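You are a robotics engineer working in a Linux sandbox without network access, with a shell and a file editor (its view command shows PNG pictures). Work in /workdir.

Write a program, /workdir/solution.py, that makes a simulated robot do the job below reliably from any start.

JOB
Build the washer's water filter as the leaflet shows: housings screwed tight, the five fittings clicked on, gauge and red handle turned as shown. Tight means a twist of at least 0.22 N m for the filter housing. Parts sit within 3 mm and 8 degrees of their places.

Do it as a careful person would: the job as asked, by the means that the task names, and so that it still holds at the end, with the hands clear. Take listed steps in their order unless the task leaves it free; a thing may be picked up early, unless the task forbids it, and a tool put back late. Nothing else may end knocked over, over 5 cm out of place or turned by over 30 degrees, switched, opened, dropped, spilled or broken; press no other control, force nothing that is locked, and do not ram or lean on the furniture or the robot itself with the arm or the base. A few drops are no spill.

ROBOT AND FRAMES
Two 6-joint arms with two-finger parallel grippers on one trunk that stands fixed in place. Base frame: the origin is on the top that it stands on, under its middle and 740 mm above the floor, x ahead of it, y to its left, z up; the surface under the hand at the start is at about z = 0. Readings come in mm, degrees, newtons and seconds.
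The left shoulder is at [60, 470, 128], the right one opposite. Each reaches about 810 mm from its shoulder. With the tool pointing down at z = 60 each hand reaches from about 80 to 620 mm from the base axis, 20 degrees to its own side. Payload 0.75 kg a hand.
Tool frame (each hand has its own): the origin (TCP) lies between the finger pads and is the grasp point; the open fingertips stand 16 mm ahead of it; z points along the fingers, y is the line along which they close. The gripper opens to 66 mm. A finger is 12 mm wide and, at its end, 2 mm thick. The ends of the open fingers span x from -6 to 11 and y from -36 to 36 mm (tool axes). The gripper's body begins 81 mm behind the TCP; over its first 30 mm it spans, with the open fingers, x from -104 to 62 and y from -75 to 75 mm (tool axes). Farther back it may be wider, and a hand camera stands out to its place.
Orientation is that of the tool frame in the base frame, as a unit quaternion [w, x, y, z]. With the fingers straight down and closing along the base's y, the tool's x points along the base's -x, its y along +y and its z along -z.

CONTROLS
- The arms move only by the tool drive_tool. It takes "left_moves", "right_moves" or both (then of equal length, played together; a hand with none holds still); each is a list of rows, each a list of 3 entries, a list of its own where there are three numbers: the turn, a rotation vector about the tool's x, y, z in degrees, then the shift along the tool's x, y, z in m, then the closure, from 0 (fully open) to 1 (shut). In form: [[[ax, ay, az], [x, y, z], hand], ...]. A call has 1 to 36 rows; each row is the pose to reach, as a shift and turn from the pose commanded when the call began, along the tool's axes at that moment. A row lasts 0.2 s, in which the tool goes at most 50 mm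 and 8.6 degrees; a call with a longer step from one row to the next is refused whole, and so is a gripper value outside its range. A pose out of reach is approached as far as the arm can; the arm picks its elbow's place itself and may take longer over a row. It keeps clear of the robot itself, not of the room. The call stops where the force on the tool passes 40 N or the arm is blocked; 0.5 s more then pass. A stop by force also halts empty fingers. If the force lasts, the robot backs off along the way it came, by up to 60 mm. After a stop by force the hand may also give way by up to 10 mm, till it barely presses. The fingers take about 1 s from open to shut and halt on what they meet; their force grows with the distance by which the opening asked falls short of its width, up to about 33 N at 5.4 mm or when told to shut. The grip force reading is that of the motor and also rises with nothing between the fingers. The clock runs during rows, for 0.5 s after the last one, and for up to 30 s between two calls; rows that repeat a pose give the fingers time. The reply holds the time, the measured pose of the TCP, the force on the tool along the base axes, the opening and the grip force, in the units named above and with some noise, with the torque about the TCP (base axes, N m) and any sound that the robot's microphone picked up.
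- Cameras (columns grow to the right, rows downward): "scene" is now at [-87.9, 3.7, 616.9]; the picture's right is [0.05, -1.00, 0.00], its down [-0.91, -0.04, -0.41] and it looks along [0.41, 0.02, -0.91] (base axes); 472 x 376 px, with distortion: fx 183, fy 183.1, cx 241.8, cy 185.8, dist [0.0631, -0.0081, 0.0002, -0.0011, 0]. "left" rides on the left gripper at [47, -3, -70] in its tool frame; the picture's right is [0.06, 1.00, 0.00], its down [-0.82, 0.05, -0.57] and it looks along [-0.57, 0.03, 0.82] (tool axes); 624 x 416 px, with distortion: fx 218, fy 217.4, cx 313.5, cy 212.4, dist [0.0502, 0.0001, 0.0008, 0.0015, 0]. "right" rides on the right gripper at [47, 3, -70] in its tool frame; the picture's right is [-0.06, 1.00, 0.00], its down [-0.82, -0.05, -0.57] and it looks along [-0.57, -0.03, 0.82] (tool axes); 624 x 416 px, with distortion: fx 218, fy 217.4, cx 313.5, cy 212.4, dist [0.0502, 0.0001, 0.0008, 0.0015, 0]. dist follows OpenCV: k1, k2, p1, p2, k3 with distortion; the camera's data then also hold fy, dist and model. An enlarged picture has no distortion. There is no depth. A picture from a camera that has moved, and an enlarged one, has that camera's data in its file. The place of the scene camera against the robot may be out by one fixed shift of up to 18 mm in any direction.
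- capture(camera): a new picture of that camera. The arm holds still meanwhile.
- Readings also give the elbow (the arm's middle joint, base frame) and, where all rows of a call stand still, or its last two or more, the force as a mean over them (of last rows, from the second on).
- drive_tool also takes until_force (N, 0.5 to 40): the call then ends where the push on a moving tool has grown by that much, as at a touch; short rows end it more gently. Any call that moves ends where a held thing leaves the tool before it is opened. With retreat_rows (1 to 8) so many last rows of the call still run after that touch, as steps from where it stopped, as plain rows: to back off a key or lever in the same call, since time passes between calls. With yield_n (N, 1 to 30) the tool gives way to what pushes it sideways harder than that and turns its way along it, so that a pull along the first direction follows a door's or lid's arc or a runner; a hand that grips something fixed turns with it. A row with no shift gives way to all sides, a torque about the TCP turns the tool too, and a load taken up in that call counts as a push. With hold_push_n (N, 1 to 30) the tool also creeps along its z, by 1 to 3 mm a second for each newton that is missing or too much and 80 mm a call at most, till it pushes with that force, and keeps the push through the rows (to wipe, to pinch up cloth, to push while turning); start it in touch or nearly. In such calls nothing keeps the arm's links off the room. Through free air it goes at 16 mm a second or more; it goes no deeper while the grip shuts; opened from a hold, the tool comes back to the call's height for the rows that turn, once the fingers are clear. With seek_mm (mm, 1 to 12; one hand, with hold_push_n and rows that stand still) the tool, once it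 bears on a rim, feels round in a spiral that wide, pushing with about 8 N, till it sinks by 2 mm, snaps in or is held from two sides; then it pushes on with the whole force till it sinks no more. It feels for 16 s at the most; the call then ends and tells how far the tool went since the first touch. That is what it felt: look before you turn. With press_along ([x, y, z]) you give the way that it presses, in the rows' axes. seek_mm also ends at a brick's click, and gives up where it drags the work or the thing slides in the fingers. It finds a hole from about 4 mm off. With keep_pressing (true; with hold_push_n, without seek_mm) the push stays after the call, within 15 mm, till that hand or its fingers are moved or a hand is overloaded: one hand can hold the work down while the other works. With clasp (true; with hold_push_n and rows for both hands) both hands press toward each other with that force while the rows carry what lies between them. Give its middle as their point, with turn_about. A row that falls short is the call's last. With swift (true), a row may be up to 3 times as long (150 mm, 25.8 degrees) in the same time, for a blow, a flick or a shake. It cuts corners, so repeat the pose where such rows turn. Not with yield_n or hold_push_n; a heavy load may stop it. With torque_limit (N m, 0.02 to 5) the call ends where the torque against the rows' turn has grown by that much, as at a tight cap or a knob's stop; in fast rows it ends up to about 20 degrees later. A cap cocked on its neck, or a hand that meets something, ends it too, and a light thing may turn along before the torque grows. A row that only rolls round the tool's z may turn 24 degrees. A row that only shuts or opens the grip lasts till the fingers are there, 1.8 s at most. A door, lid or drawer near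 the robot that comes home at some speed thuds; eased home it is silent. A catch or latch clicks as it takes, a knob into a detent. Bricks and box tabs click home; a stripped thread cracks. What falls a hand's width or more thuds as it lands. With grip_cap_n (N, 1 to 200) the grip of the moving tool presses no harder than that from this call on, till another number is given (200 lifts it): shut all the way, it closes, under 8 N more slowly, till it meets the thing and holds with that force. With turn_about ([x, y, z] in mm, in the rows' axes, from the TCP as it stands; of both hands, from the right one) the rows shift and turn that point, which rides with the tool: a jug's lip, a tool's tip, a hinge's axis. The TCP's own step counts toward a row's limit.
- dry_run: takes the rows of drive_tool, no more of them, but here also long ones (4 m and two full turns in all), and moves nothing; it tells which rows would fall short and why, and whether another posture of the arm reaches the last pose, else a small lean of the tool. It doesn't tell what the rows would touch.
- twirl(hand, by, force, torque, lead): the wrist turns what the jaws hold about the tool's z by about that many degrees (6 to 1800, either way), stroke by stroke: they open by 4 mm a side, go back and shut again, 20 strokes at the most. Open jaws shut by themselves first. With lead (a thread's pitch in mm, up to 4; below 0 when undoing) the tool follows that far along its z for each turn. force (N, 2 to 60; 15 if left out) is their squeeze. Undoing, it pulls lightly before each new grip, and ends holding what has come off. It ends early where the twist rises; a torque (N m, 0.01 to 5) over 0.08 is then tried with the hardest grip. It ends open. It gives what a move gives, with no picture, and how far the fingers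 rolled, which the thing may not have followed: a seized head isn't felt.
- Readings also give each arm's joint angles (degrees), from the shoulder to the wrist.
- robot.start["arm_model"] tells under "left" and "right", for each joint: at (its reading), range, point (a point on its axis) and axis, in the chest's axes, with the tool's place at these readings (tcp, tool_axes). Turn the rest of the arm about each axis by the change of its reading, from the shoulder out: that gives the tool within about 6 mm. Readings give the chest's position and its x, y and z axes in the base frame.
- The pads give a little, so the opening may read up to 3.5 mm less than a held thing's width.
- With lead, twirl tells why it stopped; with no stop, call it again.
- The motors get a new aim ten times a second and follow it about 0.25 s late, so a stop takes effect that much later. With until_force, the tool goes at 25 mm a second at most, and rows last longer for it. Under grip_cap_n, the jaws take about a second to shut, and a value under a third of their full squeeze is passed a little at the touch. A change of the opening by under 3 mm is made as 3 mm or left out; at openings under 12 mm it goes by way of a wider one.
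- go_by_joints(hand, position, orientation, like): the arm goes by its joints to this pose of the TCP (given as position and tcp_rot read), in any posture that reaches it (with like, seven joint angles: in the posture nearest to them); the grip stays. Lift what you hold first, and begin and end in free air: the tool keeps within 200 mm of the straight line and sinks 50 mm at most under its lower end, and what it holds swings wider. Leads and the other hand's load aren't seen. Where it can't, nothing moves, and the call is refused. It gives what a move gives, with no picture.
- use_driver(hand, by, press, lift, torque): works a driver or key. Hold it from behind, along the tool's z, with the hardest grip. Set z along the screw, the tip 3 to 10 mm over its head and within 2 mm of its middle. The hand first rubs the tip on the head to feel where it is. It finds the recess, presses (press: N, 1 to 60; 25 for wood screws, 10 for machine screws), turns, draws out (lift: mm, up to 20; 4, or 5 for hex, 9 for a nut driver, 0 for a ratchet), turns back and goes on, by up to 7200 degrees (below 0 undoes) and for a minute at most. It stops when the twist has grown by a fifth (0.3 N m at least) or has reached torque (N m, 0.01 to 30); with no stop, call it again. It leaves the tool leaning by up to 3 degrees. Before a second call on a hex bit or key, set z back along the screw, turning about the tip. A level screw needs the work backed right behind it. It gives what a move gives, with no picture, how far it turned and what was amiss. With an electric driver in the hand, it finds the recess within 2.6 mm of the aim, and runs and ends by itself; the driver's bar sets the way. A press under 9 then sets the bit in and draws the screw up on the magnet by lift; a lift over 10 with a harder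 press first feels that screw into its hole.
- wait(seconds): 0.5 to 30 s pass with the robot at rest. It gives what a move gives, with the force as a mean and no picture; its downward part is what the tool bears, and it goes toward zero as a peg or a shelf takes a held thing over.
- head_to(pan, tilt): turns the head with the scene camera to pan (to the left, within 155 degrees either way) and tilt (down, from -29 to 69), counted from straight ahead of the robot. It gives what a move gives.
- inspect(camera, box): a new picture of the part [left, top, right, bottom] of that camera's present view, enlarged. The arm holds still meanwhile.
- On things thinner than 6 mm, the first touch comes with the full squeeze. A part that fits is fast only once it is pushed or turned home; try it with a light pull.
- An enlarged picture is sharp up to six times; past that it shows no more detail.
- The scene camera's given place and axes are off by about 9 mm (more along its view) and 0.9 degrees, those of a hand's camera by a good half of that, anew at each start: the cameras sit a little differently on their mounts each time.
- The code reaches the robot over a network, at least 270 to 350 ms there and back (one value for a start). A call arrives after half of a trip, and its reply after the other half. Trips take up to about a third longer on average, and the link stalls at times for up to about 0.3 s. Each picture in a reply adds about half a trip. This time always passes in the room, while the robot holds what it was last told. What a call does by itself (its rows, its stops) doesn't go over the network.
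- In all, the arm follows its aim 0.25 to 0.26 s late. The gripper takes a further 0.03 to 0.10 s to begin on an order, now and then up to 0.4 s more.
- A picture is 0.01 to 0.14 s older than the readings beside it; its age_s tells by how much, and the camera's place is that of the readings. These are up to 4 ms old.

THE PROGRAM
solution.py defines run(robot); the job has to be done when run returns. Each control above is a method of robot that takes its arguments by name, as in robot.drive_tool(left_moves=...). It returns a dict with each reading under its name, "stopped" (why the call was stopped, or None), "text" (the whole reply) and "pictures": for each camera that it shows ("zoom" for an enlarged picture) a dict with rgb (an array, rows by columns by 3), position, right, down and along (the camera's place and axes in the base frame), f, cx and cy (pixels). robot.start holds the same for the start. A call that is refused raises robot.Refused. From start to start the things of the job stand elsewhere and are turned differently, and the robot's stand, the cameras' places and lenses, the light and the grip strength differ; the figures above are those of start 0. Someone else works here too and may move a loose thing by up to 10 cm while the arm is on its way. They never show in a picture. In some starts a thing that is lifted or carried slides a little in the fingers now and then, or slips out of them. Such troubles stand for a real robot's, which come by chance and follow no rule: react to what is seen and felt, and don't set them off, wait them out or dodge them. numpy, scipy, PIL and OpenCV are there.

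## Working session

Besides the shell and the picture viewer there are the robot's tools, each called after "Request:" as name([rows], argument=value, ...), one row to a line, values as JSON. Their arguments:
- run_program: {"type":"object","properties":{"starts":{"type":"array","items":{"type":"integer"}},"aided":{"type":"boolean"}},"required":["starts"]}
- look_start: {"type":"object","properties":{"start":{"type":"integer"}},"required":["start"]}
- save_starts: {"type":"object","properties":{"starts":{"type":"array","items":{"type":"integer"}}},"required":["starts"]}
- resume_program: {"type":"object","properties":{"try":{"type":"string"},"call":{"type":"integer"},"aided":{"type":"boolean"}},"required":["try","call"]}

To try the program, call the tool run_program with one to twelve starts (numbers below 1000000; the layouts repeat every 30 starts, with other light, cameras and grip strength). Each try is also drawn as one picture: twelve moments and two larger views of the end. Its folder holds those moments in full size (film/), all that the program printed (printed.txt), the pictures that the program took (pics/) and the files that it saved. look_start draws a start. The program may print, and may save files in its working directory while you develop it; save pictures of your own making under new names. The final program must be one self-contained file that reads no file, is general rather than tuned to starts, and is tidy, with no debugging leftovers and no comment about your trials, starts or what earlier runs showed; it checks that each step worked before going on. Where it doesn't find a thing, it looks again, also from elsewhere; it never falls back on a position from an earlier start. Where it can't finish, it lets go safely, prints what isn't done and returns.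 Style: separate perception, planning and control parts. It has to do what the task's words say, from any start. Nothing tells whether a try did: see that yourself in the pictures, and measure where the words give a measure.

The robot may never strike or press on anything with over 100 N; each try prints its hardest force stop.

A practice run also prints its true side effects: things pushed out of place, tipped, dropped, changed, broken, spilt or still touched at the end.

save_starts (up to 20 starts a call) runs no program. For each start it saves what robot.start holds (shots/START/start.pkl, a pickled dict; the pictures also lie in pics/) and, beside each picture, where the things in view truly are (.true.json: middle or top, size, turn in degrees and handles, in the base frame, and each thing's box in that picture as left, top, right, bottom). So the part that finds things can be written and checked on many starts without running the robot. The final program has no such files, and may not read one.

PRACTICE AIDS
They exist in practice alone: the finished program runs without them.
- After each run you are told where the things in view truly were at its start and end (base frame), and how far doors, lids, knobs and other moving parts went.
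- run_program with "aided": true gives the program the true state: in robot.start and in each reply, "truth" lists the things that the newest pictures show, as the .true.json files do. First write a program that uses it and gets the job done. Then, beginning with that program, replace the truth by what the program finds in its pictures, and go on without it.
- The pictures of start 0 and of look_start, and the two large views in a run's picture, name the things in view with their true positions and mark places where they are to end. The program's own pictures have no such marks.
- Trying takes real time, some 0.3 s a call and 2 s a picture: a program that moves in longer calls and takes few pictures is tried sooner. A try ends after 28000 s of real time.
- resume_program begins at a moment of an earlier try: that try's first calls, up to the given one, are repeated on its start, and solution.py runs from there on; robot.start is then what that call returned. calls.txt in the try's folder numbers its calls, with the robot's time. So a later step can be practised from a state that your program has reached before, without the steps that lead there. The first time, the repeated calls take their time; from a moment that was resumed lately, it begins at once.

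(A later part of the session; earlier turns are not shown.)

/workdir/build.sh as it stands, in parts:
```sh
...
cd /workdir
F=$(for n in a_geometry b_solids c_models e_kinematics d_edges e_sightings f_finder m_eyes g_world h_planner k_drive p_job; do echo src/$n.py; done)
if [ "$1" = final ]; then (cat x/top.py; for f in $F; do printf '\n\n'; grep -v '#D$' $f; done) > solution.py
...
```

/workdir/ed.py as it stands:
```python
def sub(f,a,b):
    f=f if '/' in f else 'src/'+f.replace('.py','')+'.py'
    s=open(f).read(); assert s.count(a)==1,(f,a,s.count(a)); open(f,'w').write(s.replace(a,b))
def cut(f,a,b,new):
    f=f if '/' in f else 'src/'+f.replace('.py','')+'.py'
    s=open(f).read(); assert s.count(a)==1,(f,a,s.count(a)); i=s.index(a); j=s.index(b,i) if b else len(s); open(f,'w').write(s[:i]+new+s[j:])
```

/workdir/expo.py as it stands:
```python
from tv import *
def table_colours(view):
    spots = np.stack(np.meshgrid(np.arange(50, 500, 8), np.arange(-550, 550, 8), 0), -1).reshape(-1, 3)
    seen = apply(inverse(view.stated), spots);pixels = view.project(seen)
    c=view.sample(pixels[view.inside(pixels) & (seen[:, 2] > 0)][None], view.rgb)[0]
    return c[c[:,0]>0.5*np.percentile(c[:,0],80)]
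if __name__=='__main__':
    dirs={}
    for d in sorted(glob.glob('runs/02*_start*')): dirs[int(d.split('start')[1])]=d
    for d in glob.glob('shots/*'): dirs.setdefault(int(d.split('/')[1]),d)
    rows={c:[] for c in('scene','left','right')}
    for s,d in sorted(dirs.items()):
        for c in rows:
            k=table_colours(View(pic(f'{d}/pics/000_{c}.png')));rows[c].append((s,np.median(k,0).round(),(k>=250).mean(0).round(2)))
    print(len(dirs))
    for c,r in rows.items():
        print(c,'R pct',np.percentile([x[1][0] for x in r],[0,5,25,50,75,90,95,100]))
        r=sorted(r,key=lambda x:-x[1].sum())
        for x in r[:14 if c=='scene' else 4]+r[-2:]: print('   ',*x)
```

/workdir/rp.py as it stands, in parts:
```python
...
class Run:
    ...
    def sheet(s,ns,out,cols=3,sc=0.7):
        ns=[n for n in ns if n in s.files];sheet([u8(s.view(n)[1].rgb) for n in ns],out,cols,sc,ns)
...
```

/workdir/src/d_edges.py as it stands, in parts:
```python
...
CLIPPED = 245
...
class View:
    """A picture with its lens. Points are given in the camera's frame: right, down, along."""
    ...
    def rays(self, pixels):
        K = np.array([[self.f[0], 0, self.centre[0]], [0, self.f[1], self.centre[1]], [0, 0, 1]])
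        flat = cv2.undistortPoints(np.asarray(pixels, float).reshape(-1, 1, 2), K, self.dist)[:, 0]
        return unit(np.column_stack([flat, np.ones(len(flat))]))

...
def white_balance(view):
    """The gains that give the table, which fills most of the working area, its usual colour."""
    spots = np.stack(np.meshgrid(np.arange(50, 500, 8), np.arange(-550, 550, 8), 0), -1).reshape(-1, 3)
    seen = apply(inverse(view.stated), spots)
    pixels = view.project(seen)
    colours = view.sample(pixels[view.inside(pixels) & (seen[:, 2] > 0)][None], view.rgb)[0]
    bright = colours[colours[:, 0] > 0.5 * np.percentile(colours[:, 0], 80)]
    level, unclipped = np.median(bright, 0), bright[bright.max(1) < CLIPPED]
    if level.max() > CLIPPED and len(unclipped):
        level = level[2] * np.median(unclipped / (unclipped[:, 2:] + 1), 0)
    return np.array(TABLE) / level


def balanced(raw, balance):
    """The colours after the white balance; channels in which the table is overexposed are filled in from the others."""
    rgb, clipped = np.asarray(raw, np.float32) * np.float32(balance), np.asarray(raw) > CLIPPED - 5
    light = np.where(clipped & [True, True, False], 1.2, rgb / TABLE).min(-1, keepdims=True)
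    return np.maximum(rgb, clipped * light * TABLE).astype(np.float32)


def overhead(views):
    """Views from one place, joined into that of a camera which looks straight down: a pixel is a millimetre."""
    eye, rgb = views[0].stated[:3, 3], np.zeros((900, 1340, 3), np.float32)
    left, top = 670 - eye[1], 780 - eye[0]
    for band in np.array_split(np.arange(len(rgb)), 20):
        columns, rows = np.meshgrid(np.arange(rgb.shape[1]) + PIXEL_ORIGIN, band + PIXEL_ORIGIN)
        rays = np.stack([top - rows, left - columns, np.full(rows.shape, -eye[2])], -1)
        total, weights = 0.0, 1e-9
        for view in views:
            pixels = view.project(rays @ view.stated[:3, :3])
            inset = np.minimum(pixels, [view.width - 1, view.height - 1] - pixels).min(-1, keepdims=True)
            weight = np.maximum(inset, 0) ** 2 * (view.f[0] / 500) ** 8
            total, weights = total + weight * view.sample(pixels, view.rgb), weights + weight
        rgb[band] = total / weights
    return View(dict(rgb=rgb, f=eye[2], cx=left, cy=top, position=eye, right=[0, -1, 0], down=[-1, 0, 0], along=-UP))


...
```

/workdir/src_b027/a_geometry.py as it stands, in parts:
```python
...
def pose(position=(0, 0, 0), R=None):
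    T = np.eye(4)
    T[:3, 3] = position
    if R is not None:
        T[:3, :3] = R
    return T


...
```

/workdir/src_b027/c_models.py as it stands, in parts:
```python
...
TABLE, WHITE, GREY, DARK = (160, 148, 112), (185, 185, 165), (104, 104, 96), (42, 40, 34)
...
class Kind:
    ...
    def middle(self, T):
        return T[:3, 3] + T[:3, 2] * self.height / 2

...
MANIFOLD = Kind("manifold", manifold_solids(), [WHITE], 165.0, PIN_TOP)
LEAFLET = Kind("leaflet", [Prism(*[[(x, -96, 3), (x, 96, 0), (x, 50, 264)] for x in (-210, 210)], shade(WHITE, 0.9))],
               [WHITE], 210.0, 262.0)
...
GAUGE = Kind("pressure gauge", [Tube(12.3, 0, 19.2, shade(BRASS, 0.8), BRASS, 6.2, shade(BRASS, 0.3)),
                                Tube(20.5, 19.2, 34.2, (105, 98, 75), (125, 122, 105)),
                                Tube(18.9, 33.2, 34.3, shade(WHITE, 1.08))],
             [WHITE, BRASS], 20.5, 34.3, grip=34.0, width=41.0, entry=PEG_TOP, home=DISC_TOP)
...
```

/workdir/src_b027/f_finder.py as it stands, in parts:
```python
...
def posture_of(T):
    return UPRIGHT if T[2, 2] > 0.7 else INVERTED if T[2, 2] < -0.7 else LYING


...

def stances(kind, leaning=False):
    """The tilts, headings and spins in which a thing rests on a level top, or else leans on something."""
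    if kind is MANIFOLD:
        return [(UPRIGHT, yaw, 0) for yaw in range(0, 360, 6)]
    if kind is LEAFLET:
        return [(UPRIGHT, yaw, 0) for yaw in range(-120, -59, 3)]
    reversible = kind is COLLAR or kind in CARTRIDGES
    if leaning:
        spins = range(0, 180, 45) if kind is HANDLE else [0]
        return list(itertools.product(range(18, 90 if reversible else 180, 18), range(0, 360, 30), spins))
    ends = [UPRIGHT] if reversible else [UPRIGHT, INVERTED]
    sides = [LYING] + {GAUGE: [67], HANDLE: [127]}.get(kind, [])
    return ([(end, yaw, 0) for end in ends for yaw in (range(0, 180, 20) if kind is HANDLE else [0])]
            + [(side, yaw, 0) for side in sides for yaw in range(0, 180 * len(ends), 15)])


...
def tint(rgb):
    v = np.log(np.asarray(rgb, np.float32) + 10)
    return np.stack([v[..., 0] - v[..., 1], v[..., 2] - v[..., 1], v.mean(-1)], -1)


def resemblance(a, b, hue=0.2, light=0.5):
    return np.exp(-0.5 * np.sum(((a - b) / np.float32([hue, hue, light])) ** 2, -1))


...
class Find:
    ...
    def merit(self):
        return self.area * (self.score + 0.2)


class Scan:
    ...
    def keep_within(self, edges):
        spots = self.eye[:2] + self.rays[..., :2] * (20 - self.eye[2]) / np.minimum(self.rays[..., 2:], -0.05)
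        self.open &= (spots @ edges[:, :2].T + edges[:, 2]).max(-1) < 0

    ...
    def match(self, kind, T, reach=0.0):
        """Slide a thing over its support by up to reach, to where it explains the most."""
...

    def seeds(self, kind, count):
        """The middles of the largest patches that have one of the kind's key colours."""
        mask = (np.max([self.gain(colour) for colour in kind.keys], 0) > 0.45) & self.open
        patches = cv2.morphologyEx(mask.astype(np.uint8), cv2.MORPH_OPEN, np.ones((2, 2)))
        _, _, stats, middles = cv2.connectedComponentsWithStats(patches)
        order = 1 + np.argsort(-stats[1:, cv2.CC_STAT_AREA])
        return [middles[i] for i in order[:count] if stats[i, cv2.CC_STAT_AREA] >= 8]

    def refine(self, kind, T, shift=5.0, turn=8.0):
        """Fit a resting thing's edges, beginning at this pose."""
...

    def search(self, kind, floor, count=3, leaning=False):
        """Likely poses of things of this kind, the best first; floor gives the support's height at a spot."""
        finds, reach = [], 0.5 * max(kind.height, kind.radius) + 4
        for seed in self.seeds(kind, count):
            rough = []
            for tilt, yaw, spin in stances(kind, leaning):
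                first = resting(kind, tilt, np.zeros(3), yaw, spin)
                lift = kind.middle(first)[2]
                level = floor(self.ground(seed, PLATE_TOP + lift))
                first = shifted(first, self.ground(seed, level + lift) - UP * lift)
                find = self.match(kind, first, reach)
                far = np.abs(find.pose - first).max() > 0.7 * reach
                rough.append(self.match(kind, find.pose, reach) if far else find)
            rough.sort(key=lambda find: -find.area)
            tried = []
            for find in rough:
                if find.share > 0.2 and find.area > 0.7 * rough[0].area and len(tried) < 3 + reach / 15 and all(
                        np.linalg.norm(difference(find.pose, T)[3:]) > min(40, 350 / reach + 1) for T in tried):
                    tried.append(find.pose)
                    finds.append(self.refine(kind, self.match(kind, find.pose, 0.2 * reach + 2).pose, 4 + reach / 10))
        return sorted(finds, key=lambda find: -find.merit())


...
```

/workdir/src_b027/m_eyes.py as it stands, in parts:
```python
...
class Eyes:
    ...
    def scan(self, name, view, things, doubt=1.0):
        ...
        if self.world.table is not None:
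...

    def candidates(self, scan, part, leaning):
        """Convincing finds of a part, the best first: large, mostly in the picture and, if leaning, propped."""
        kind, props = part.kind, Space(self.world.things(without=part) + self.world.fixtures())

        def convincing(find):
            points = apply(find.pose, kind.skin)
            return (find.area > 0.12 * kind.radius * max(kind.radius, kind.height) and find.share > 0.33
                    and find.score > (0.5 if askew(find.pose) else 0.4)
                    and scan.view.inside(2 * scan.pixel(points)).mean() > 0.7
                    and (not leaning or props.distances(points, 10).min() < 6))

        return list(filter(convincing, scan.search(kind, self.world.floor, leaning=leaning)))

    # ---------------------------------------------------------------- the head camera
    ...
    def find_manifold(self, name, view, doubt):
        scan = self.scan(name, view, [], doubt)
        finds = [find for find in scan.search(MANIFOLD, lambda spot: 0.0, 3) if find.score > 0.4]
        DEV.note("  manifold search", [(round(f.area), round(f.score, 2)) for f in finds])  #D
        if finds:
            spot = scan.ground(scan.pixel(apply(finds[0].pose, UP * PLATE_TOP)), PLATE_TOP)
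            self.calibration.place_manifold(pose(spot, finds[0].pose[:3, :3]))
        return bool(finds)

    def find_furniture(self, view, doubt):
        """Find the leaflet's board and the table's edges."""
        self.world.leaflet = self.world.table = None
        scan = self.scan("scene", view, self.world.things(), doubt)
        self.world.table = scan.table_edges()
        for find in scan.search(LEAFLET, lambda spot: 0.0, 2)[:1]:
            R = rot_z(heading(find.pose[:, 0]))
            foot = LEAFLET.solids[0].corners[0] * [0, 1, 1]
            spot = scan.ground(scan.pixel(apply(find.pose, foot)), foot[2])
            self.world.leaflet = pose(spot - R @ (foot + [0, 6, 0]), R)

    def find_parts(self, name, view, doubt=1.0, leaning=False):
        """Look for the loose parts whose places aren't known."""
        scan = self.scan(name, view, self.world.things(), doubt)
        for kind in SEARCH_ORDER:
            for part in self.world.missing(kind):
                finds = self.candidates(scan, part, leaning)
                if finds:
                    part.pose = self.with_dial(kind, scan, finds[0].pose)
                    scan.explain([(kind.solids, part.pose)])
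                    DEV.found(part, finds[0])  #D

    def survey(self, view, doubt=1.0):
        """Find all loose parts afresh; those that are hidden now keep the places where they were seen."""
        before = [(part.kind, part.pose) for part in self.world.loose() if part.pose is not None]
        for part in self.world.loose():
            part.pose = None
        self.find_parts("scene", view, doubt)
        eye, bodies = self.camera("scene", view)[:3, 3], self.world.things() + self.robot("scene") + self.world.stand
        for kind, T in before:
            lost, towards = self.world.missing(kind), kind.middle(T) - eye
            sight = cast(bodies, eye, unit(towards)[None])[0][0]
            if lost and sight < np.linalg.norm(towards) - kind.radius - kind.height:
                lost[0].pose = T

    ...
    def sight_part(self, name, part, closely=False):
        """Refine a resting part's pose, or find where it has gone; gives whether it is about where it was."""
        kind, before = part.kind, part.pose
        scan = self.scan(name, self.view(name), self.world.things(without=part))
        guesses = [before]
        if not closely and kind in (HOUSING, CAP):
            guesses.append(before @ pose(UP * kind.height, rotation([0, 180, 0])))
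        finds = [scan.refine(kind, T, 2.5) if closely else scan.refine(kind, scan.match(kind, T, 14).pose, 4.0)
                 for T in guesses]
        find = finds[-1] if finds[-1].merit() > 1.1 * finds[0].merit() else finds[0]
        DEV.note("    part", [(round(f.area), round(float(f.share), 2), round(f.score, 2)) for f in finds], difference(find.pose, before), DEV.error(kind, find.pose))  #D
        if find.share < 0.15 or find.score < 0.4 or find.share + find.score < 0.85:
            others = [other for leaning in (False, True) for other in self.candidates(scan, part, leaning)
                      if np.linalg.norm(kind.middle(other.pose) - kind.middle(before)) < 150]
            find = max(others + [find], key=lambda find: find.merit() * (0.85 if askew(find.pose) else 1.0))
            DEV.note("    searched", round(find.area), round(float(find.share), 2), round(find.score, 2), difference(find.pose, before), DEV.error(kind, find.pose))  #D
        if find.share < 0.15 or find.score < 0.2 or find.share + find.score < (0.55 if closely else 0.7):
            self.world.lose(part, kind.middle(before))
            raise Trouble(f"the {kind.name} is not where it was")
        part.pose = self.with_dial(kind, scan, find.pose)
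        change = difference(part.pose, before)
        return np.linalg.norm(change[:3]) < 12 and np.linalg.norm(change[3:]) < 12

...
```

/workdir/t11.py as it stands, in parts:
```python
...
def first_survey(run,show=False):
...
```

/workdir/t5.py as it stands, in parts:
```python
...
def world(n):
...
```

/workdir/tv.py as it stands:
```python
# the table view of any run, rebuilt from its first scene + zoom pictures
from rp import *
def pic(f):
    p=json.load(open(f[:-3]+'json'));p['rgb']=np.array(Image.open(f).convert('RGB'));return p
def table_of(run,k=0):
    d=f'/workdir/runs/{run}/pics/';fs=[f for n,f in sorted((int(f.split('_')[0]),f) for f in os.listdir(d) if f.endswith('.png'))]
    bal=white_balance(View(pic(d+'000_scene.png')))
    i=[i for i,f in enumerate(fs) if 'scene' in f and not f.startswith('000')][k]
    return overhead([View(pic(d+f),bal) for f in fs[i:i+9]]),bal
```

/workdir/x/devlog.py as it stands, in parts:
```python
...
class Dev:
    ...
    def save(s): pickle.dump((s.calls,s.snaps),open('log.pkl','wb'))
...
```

```bash
cd /workdir; python3 - <<'E'
from ed import *
cut('d_edges','''    light = np.where(clipped''','def overhead','''    light = np.where(clipped, 1.2, rgb / TABLE).min(-1, keepdims=True)
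    return np.maximum(rgb, clipped * np.where(clipped[..., 2:], WHITE, light * TABLE)).astype(np.float32)


''')
E
python3 t11.py 027_start52
```

```text
027_start52 True [0.54 0.53 0.5 ] leaflet None ['inlet coupling NONE', 'valve handle NONE', 'pressure gauge NONE', 'outlet coupling NONE', 'sediment cartridge NONE', 'carbon cartridge NONE', 'resin cartridge NONE'] 4.9
```

View /workdir/v/a.png

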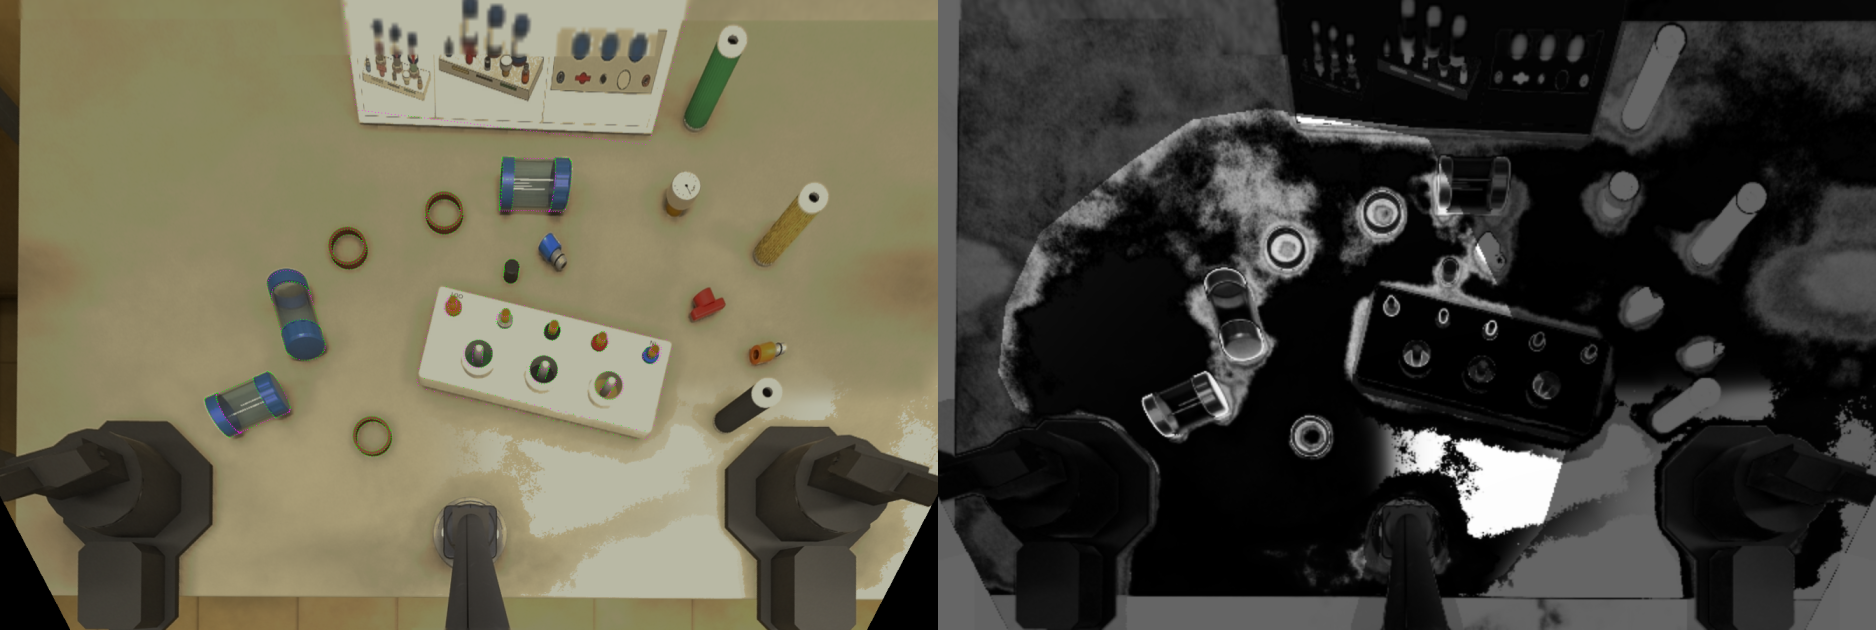

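```bash
cd /workdir; cat > t12.py <<'E'
from expo import *
d='runs/027_start52/pics/'
v=View(pic(d+'000_scene.png'));k=table_colours(v)
u=k[k.max(1)<245];print(len(k),len(u))
for lo in range(120,250,20):
    s=u[(u[:,0]>=lo)&(u[:,0]<lo+20)];print(lo,len(s),np.median(s,0),np.median(s/s[:,2:],0))
for lo in range(150,256,15):
    s=k[(k[:,2]>=lo)&(k[:,2]<lo+15)];print('B',lo,len(s),np.median(s,0))
t,bal=table_of('027_start52');raw=pic(d+'000_scene.png')['rgb']
Image.fromarray(raw).resize((944,752)).save('v/a.png')
t,bal=table_of('027_start57');k=t.rgb[300:800,200:1100].reshape(-1,3);k=k[(resemblance(tint(k),tint(TABLE),0.1,0.6)>0.3)]
for lo in range(60,160,15):
    s=k[(k[:,2]>=lo)&(k[:,2]<lo+15)];print('57 B',lo,len(s),np.median(s,0),np.median(s/s[:,2:],0))
E
python3 t12.py
```

```text
7124 704
120 75 [131.   124.5  112.07] [1.16 1.11 1.  ]
140 85 [150.46 147.85 135.38] [1.12 1.09 1.  ]
160 85 [171.12 173.23 154.79] [1.1  1.11 1.  ]
180 81 [188.83 185.27 159.96] [1.18 1.17 1.  ]
200 83 [209.62 191.63 152.16] [1.41 1.28 1.  ]
220 205 [234.31 207.08 152.91] [1.55 1.35 1.  ]
240 90 [242.1  214.87 158.29] [1.53 1.35 1.  ]
B 150 287 [238.71 209.38 157.51]
B 165 425 [254.   232.19 173.92]
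B 180 574 [254.69 249.88 187.78]
B 195 1056 [254.76 254.56 203.19]
B 210 947 [254.74 254.58 217.5 ]
B 225 1378 [254.72 254.64 233.16]
B 240 1836 [254.68 254.69 251.74]
B 255 264 [255. 255. 255.]
57 B 60 15457 [99.36 91.7  69.94] [1.43 1.32 1.  ]
57 B 75 56061 [122.24 112.4   85.04] [1.44 1.32 1.  ]
57 B 90 144490 [140.5  129.11  97.73] [1.43 1.32 1.  ]
57 B 105 103361 [156.41 145.51 111.37] [1.4  1.31 1.  ]
57 B 120 16115 [169.33 158.87 122.71] [1.38 1.29 1.  ]
57 B 135 1257 [166.92 164.35 138.46] [1.18 1.16 1.  ]
57 B 150 163 [182.56 176.71 154.7 ] [1.16 1.14 1.  ]
```

```bash
cd /workdir; python3 - <<'E'
from ed import *
cut('d_edges','''    level, unclipped =''','''    return np.array(TABLE) / level''','''    level, shaded = np.median(bright, 0), bright[(bright[:, 0] < CLIPPED) & (bright[:, 0] > 0.85 * CLIPPED)]
    if level[0] > CLIPPED and len(shaded):
        level = level[2] * np.median(shaded / (shaded[:, 2:] + 1), 0)
''')
E
python3 t11.py 027_start52
```

```text
027_start52 True [0.47 0.5  0.5 ] leaflet None ['pressure gauge NONE', 'outlet coupling NONE'] 6.8
```

View /workdir/v/a.png

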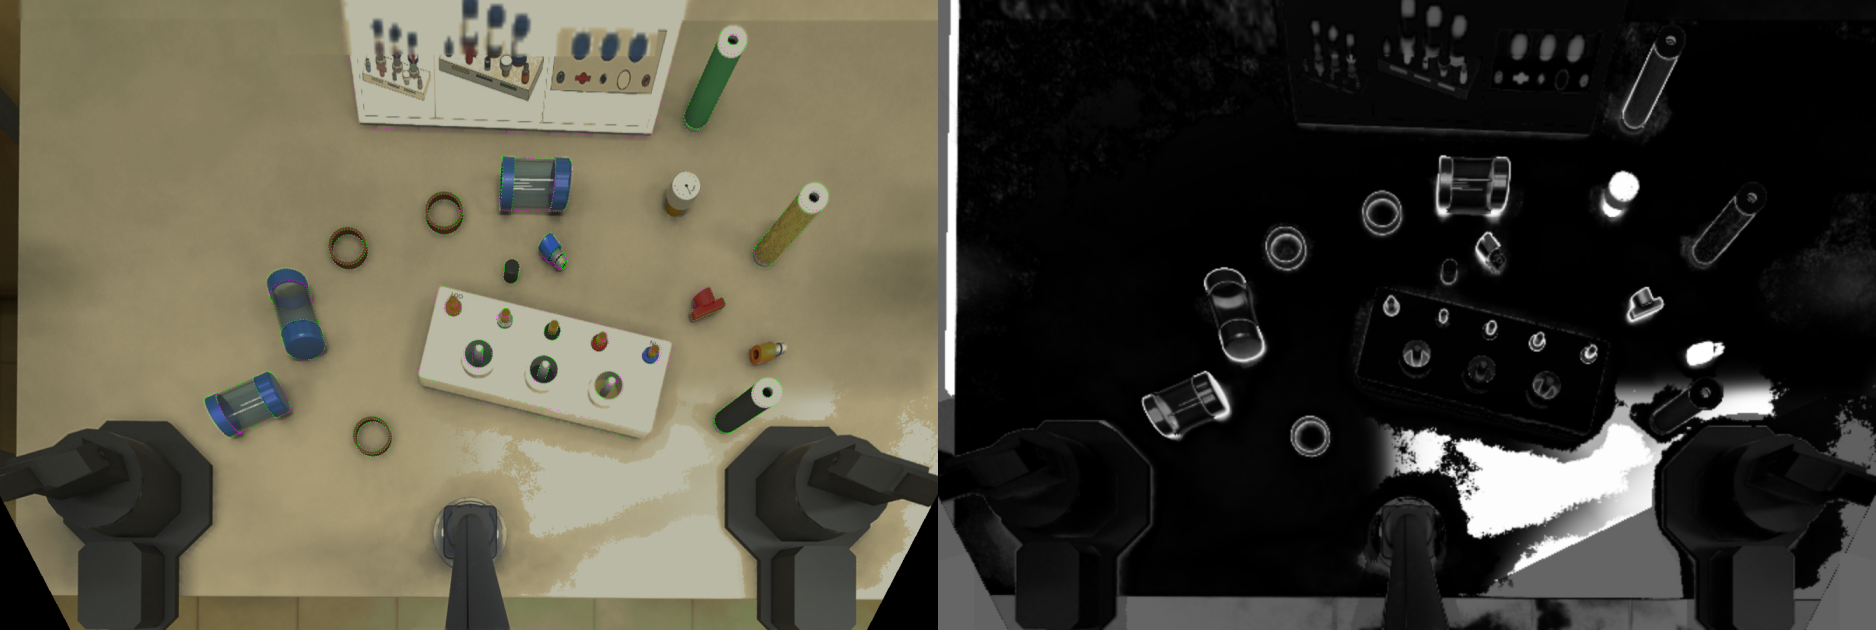

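```bash
cd /workdir; python3 - <<'E'
from ed import *
sub('f_finder','''self.rays[..., :2] * (20 - self.eye[2]) / np.minimum(self.rays[..., 2:], -0.05)''','''self.rays[..., :2] * self.eye[2] / np.maximum(-self.rays[..., 2:], 0.05)''')
sub('f_finder','''    def seeds(self, kind, count):
        """The middles of the largest patches that have one of the kind's key colours."""''','''    def seeds(self, kind):
        """The middles of the patches that have one of the kind's key colours, the largest first."""''')
sub('f_finder','for i in order[:count] if','for i in order if')
sub('f_finder','''    def search(self, kind, floor, count=3, leaning=False):
        """Likely poses of things of this kind, the best first; floor gives the support's height at a spot."""''','''    def around(self, kind, T):
        """Fit a thing that should rest at about this pose."""
        return self.refine(kind, self.match(kind, T, 14).pose, 4.0)

    def search(self, kind, floor, seeds, leaning=False):
        """Likely poses of things at the seeds, the best first; floor gives the support's height at a spot."""''')
sub('f_finder','for seed in self.seeds(kind, count):','for seed in seeds:')
sub('m_eyes','def candidates(self, scan, part, leaning):','def candidates(self, scan, part, leaning, hints=()):')
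sub('m_eyes','''        return list(filter(convincing, scan.search(kind, self.world.floor, leaning=leaning)))
''','''        seeds = scan.seeds(kind)
        finds = scan.search(kind, self.world.floor, seeds[:3], leaning) + [scan.around(kind, T) for T in hints]
        if not any(map(convincing, finds)):
            finds = scan.search(kind, self.world.floor, seeds[3:8], leaning)
        return sorted(filter(convincing, finds), key=lambda find: -find.merit())
''')
sub('m_eyes','scan.search(MANIFOLD, lambda spot: 0.0, 3) if','scan.search(MANIFOLD, lambda spot: 0.0, scan.seeds(MANIFOLD)[:4]) if')
sub('m_eyes','scan.search(LEAFLET, lambda spot: 0.0, 2)[:1]','scan.search(LEAFLET, lambda spot: 0.0, scan.seeds(LEAFLET)[:2])[:1]')
sub('m_eyes','''leaning=False):
        """Look for the loose parts whose places aren't known."""''','''leaning=False, before=()):
        """Look for the loose parts whose places aren't known, also where parts of their kinds were before."""''')
sub('m_eyes','finds = self.candidates(scan, part, leaning)\n','finds = self.candidates(scan, part, leaning, [T for other, T in before if other is kind])\n')
sub('m_eyes','self.find_parts("scene", view, doubt)','self.find_parts("scene", view, doubt, before=before)')
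sub('m_eyes','''        finds = [scan.refine(kind, T, 2.5) if closely else scan.refine(kind, scan.match(kind, T, 14).pose, 4.0)
                 for T in guesses]''','''        finds = [scan.refine(kind, T, 2.5) if closely else scan.around(kind, T) for T in guesses]''')
E
python3 t11.py 027_start52 027_start59 027_start57 027_start64; python3 - <<'E'
from rp import *
R=Run('027_start59');R.sheet([806,849,887,939,1351,1487,1639],'v/a.png',3,0.9)
E
W=190 ./lg 027_start59 640 960 'settle|manifold|lowered|push' | head -70
```

```text
027_start52 True [0.47 0.5  0.5 ] leaflet None ['outlet coupling NONE'] 7.7
027_start59 True [0.9  0.99 0.99] leaflet None ['pressure gauge NONE'] 6.4
027_start57 True [1.22 1.29 1.37] leaflet None [] 6.2
027_start64 True [1.08 1.1  1.13] leaflet None [] 6.2
 642   gripped F [-0.2, -0.9, 6.8] Tz 0.07 w 39.7 32.7
 644     held 0.68 134 [ 0.66  0.65 -0.37 -0.14  0.01  0.  ] g [ 0.65 -0.06 34.19]
 645    !! drive_tool stopped in row 6 (right hand): the held thing left the tool; the commanded pose is now the measured one thud
 645 TROUBLE stopped in row 6 (right hand): the held thing left the tool; the commanded pose is now the measured one
 649    MOVED pressure gauge [24.0, -166.0, 17.0] tilt 180 by 999
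 657     found pressure gauge 0 [ 263. -404.   17.] 1129 0.54 0.4 err [ 238.8 -238.3    0.3] tilt 180/0
 677  move pressure gauge right lean 0 cost 3.3 -> None
 679    MOVED sediment cartridge [224.0, -355.0, 47.0] tilt 5 by 999
 679     part [(-795, -0.48, 0.0)] [ 4.8  22.45  0.15 -0.01 -0.01 -0.  ] err [ 243.6 -215.9    0.4] tilt 180/0
 679     searched -795 -0.48 0.0 [ 4.8  22.45  0.15 -0.01 -0.01 -0.  ] err [ 243.6 -215.9    0.4] tilt 180/0
 679 TROUBLE the pressure gauge is not where it was
 740     found pressure gauge 180 [  24. -168.   16.] 705 0.43 0.45 err [ 0.1 -2.3 -0.5] tilt 180/179
 800  move pressure gauge right lean 132 cost 8.9 -> 90
 803     part [(621, 0.49, 0.48)] [ 2.12  1.79  0.72 -0.03 -0.25  0.12] err [ 2.1 -4.1 -1.2] tilt 180/179
 806     part [(648, 0.51, 0.3)] [ 0.24 -0.23 -0.43 -0.    0.02 -0.01] err [ 2.4 -3.9 -0.8] tilt 180/179
 806     searched 648 0.51 0.3 [ 0.24 -0.23 -0.43 -0.    0.02 -0.01] err [ 2.4 -3.9 -0.8] tilt 180/179
 810   gripped F [-2.5, 5.3, 7.4] Tz -0.12 w 22.9 33.1
 812     held 0.41 82 [-5.04  0.11 -0.33 -0.03  1.67 -0.04] g [ 5.88  0.04 -2.96]
 836   put down at [  42.85 -150.     20.5 ] 90
 840     held 0.29 61 [-0.26  0.05 -0.55  0.02  0.06  0.  ] g [ 6.1   0.08 -3.53]
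 849     part [(405, 0.26, 0.46)] [ 2.13 -4.28  4.27  0.25  0.06  0.  ] err [ 4.2 -3.8 -1.7] tilt 90/90
 849     searched 405 0.26 0.46 [ 2.13 -4.28  4.27  0.25  0.06  0.  ] err [ 4.2 -3.8 -1.7] tilt 90/90
 883  move pressure gauge right lean -48 cost 9.7 -> 0
 887     part [(-582, -0.3, 0.44)] [-1.02  1.13 -3.21 -0.87  0.02 -0.  ] err [ 1.  -2.4 -0.7] tilt 90/90
 887     searched -582 -0.3 0.44 [-1.02  1.13 -3.21 -0.87  0.02 -0.  ] err [ 1.  -2.4 -0.7] tilt 90/90
 887 TROUBLE the pressure gauge is not where it was
 892    MOVED pressure gauge [60.0, -149.0, 20.0] tilt 90 by 999
 900     found pressure gauge 90 [  62. -151.   20.] 529 0.38 0.51 err [ 1.6 -1.9 -0.1] tilt 90/89
 936  move pressure gauge right lean -48 cost 15.1 -> 0
 939     part [(-561, -0.28, 0.48)] [-0.44 -0.26 -0.52  0.15 -0.3  -0.  ] err [ 1.1 -2.4 -0.5] tilt 90/90
 939     searched -561 -0.28 0.48 [-0.44 -0.26 -0.52  0.15 -0.3  -0.  ] err [ 1.1 -2.4 -0.5] tilt 90/90
 939 TROUBLE the pressure gauge is not where it was
 952     found pressure gauge 90 [  62. -151.   20.] 512 0.37 0.51 err [ 1.5 -1.8 -0.1] tilt 90/89
 952 == outlet coupling (138.0, -36.0)
```

View /workdir/v/a.png

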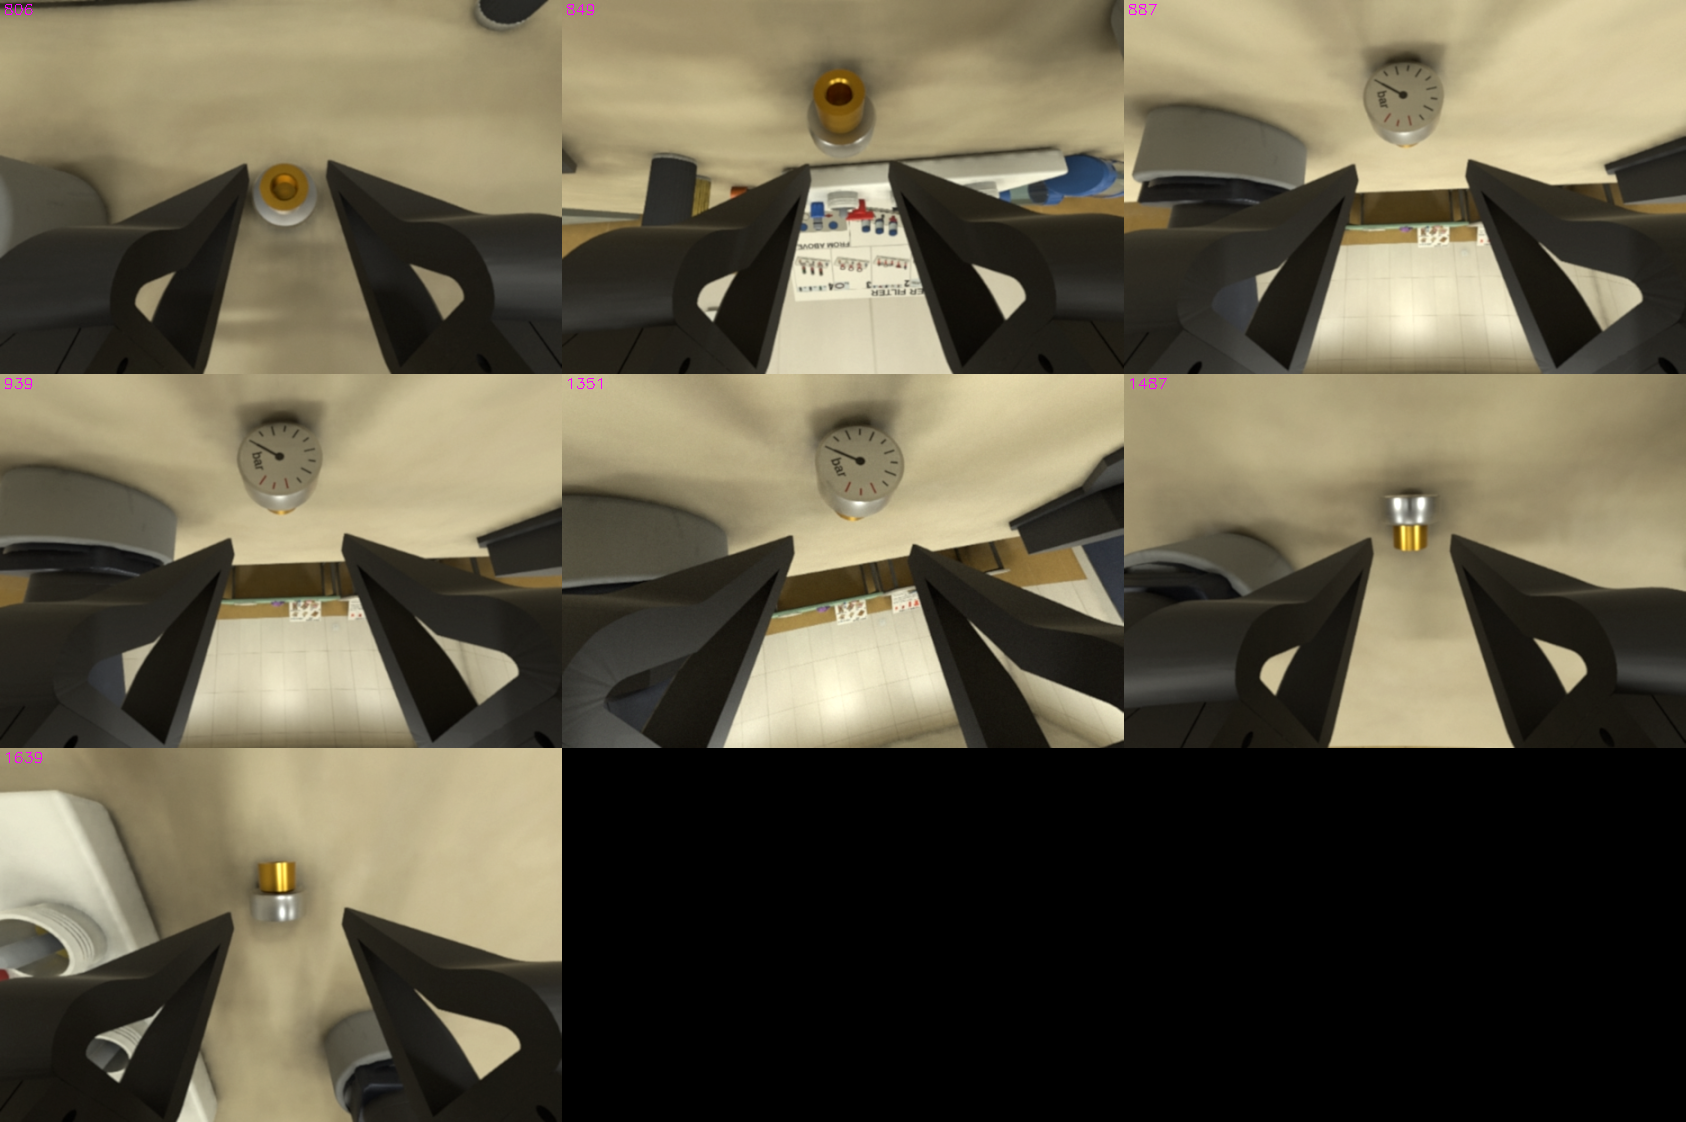

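```bash
cd /workdir; grep found runs/027_start59/log.txt | head -30 | grep gauge; grep -h "found pressure gauge 0" runs/02[47]_start*/log.txt | awk '{print $1,$(NF-8),$(NF-7),$(NF-6),$(NF-5),$(NF-4),$(NF-3),$(NF-2)}' | head -50 | column -c 200; python3 t11.py 027_start59
```

```text
 657     found pressure gauge 0 [ 263. -404.   17.] 1129 0.54 0.4 err [ 238.8 -238.3    0.3] tilt 180/0
 740     found pressure gauge 180 [  24. -168.   16.] 705 0.43 0.45 err [ 0.1 -2.3 -0.5] tilt 180/179
 900     found pressure gauge 90 [  62. -151.   20.] 529 0.38 0.51 err [ 1.6 -1.9 -0.1] tilt 90/89
 952     found pressure gauge 90 [  62. -151.   20.] 512 0.37 0.51 err [ 1.5 -1.8 -0.1] tilt 90/89
027_start59 True [0.9  0.99 0.99] leaflet None ['pressure gauge NONE'] 6.6bash: column: command not found
```

```bash
cd /workdir; cat > t12.py <<'E'
from t11 import *
import t11
old=Eyes.candidates
def cand(self,scan,part,leaning,hints=()):
    if part.kind is GAUGE:
        for f in scan.search(GAUGE,self.world.floor,scan.seeds(GAUGE)[:8])[:4]: print('   ',GAUGE.middle(f.pose).round(),posture_of(f.pose),round(f.area),round(float(f.share),2),round(f.score,2))
    return old(self,scan,part,leaning,hints)
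Eyes.candidates=cand
for r in sys.argv[1:]: first_survey(r)
E
python3 t12.py 027_start59 027_start57 027_start58; grep -h "found" runs/027_start59/log.txt | head -30;  grep -h "found pressure gauge" runs/02[347]_start*/log.txt | head -40
```

```text
    [ -17. -219.   19.] 0 1227 0.77 0.37
    [ -11. -233.   17.] 90 810 0.49 0.31
027_start59 True [0.9  0.99 0.99] leaflet None ['pressure gauge NONE'] 7.0
    [328. -68.  21.] 0 1243 0.66 0.44
    [353. -70.  19.] 90 917 0.5 0.39
    [352. -72.  19.] 90 947 0.5 0.37
    [-23. -39.  19.] 90 -6 -0.02 0.72
027_start57 True [1.22 1.29 1.37] leaflet None [] 7.6
    [ 246. -346.   12.] 0 1226 0.62 0.54
    [ 246. -346.   12.] 0 1225 0.62 0.54
    [ 261. -361.   20.] 90 846 0.43 0.38
    [ 261. -361.   20.] 90 843 0.43 0.38
027_start58 True [1.12 1.14 1.2 ] leaflet None [] 7.5
  14     found sediment cartridge 0 [ 242. -371.   42.] 3031 0.83 0.76 err [14.  -7.5 -4.5] tilt 0/1
  14     found carbon cartridge 0 [ 170. -333.   44.] 2565 0.79 0.88 err [11.3 -5.1 -1.9] tilt 0/1
  14     found resin cartridge 0 [ 359. -507.   42.] 3857 0.83 0.85 err [14.2 -6.  -3.6] tilt 0/1
  14     found housing 90 [275. 366.  26.] 4898 0.74 0.76 err [ 6.2 -3.7 -0.6] tilt 90/89
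  14     found housing 90 [362. 183.  26.] 4706 0.73 0.77 err [ 7.5 -2.9 -0.8] tilt 90/90
  14     found housing 90 [253. 177.  23.] 4243 0.68 0.79 err [ 9.1 -2.3 -4.1] tilt 90/89
  14     found collar 0 [138. 230.   4.] 606 0.55 0.9 err [ 7.5 -4.4 -0.9] tilt 0/0
  14     found collar 0 [ 54. 336.   4.] 615 0.6 0.87 err [ 6.5 -4.4 -1.3] tilt 0/0
  14     found collar 0 [ 52. 242.   5.] 622 0.6 0.86 err [ 7.3 -5.4 -0.2] tilt 0/0
  14     found valve handle 90 [  55. -139.   11.] 772 0.69 0.78 err [ 8.7 -4.3 -0.7] tilt 90/89
  14     found outlet coupling 90 [ 301. -325.   12.] 709 0.59 0.73 err [11.1 -3.1 -0.6] tilt 90/89
  14     found inlet coupling 90 [100. -70.  11.] 673 0.69 0.78 err [ 9.7 -5.5 -1.9] tilt 90/89
  14     found bleed cap 0 [ 113. -331.    3.] 435 0.73 0.94 err [13.  -7.5 -6.5] tilt 0/1
  43     found sediment cartridge 0 [ 229. -365.   46.] 2987 0.81 0.66 err [ 1.4 -1.8 -0.4] tilt 0/0
  43     found carbon cartridge 0 [ 161. -330.   45.] 2552 0.78 0.89 err [ 1.6 -2.2 -1.5] tilt 0/1
  43     found resin cartridge 0 [ 348. -504.   44.] 3847 0.82 0.87 err [ 2.9 -2.6 -1.7] tilt 0/1
  43     found housing 90 [354. 186.  27.] 4714 0.73 0.77 err [-0.1 -0.4  0. ] tilt 90/90
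  43     found housing 90 [268. 369.  27.] 4909 0.75 0.73 err [-0.7 -0.9  0.1] tilt 90/89
  43     found housing 90 [244. 179.  26.] 4181 0.67 0.77 err [ 0.1  0.1 -1. ] tilt 90/89
  43     found collar 0 [130. 233.   5.] 608 0.55 0.9 err [-0.  -1.2 -0.4] tilt 0/0
  43     found collar 0 [ 45. 245.   5.] 623 0.6 0.86 err [-0.2 -1.6 -0.3] tilt 0/0
  43     found collar 0 [ 47. 339.   4.] 549 0.59 0.88 err [-0.8 -1.1 -0.5] tilt 0/0
  43     found valve handle 90 [  46. -136.   12.] 772 0.69 0.78 err [-0.3 -0.8 -0.1] tilt 90/89
  43     found outlet coupling 90 [ 292. -323.   13.] 708 0.6 0.73 err [ 2.1 -1.2 -0.4] tilt 90/89
  43     found inlet coupling 90 [ 91. -67.  12.] 670 0.69 0.77 err [ 0.8 -2.1 -0.7] tilt 90/89
  43     found bleed cap 0 [ 102. -326.    8.] 428 0.72 0.97 err [ 2.2 -2.3 -2.1] tilt 0/0
 657     found pressure gauge 0 [ 263. -404.   17.] 1129 0.54 0.4 err [ 238.8 -238.3    0.3] tilt 180/0
 740     found pressure gauge 180 [  24. -168.   16.] 705 0.43 0.45 err [ 0.1 -2.3 -0.5] tilt 180/179
 900     found pressure gauge 90 [  62. -151.   20.] 529 0.38 0.51 err [ 1.6 -1.9 -0.1] tilt 90/89
 952     found pressure gauge 90 [  62. -151.   20.] 512 0.37 0.51 err [ 1.5 -1.8 -0.1] tilt 90/89
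  15     found pressure gauge 0 [ 375. -263.    8.] 1121 0.55 0.58 err [-14.2  12.6  -9.4] tilt 0/0
  43     found pressure gauge 0 [ 392. -279.   17.] 1194 0.58 0.58 err [ 3.2 -3.3  0.1] tilt 0/0
  14     found pressure gauge 0 [ 439. -296.    8.] 1203 0.55 0.56 err [16.5  7.  -9.1] tilt 0/0
  42     found pressure gauge 0 [ 422. -304.   17.] 1249 0.57 0.57 err [-0.2 -1.3  0.2] tilt 0/0
  14     found pressure gauge 0 [ 444. -418.   18.] 1297 0.55 0.6 err [12.5  7.   0.8] tilt 0/0
  43     found pressure gauge 0 [ 431. -423.   18.] 1293 0.55 0.53 err [-1.4  2.   0.5] tilt 0/0
  15     found pressure gauge 0 [ 260. -305.    7.] 1217 0.63 0.49 err [  4.6   9.9 -10.3] tilt 0/0
  45     found pressure gauge 0 [ 259. -315.   17.] 1260 0.65 0.47 err [ 4.3 -0.3  0. ] tilt 0/0
  14     found pressure gauge 0 [ 454. -323.   17.] 1257 0.56 0.61 err [11.8 -8.6  0.4] tilt 0/0
  43     found pressure gauge 0 [ 452. -316.   18.] 1246 0.55 0.59 err [10.2 -1.9  0.8] tilt 0/0
  15     found pressure gauge 0 [ 509. -163.   17.] 1153 0.52 0.5 err [-12.5   2.9   0.1] tilt 0/0
  44     found pressure gauge 0 [ 527. -166.   18.] 1157 0.52 0.54 err [5.3 0.2 0.6] tilt 0/0
  14     found pressure gauge 0 [ 421. -336.   18.] 1210 0.55 0.66 err [ 11.  -12.9   1.5] tilt 0/0
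  43     found pressure gauge 0 [ 415. -325.   17.] 1207 0.54 0.58 err [ 4.6 -1.8  0.5] tilt 0/0
  14     found pressure gauge 0 [109. -86.  16.] 1071 0.68 0.68 err [ 2.7 10.8 -0.5] tilt 0/0
  43     found pressure gauge 0 [104. -99.  18.] 1143 0.72 0.69 err [-2.3 -2.   0.9] tilt 0/0
  15     found pressure gauge 0 [  38. -304.   20.] 1179 0.68 0.65 err [6.5 4.1 2.6] tilt 0/0
  44     found pressure gauge 0 [  34. -308.   18.] 1214 0.7 0.62 err [2.2 0.4 0.8] tilt 0/0
  14     found pressure gauge 0 [ 335. -338.   10.] 1187 0.57 0.53 err [12.2  1.8 -7.4] tilt 0/0
  42     found pressure gauge 0 [ 325. -342.   17.] 1210 0.58 0.51 err [ 2.1 -2.3  0.2] tilt 0/0
  14     found pressure gauge 0 [ 138. -306.   18.] 1032 0.57 0.71 err [13.3 12.3  0.7] tilt 0/0
  43     found pressure gauge 0 [ 121. -319.   17.] 1078 0.59 0.69 err [-3.9 -0.7  0.3] tilt 0/0
  15     found pressure gauge 0 [ 152. -213.   22.] 1174 0.68 0.54 err [22.3  2.6  5. ] tilt 0/0
  44     found pressure gauge 0 [ 128. -215.   18.] 1174 0.68 0.6 err [-1.8  1.2  0.5] tilt 0/0
  14     found pressure gauge 0 [ 374. -322.    9.] 1095 0.52 0.59 err [-17.4  10.7  -7.8] tilt 0/1
  44     found pressure gauge 0 [ 395. -331.   17.] 1124 0.53 0.59 err [3.7 1.9 0. ] tilt 0/0
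  14     found pressure gauge 0 [ 273. -363.   15.] 1230 0.61 0.64 err [ 9.7  1.1 -1.9] tilt 0/0
  43     found pressure gauge 0 [ 266. -360.   17.] 1230 0.61 0.62 err [3.2 4.  0.2] tilt 0/0
  14     found pressure gauge 0 [ 405. -147.   13.] 1228 0.6 0.46 err [ 4.2 -3.9 -3.7] tilt 0/0
  42     found pressure gauge 0 [ 407. -146.   18.] 1246 0.61 0.45 err [ 6.  -3.   0.5] tilt 0/0
  14     found pressure gauge 0 [114. -25.  18.] 1184 0.75 0.6 err [  4.5 -15.1   0.8] tilt 0/0
  43     found pressure gauge 0 [113. -11.  18.] 1212 0.77 0.63 err [ 4.3 -1.1  0.9] tilt 0/0
  44     found pressure gauge 0 [ 168. -219.   18.] 1160 0.65 0.53 err [ 6.4 -0.8  0.9] tilt 0/0
  14     found pressure gauge 0 [ 312. -318.   17.] 1246 0.61 0.65 err [9.9 8.1 0.1] tilt 0/0
  43     found pressure gauge 0 [ 303. -327.   17.] 1251 0.62 0.59 err [ 1.  -1.1  0.4] tilt 0/0
  14     found pressure gauge 0 [ 454. -421.   18.] 1300 0.55 0.54 err [ 11.  -16.4   0.5] tilt 0/0
  43     found pressure gauge 0 [ 448. -406.   17.] 1302 0.55 0.55 err [ 4.8 -1.2  0.2] tilt 0/0
  14     found pressure gauge 0 [ 192. -203.   20.] 1106 0.63 0.45 err [8.7 8.3 3.2] tilt 0/0
  43     found pressure gauge 0 [ 190. -209.   17.] 1101 0.63 0.47 err [6.6 2.4 0.4] tilt 0/0
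  15     found pressure gauge 0 [ 367. -251.   11.] 1143 0.56 0.59 err [-22.2  25.2  -6.1] tilt 0/2
```

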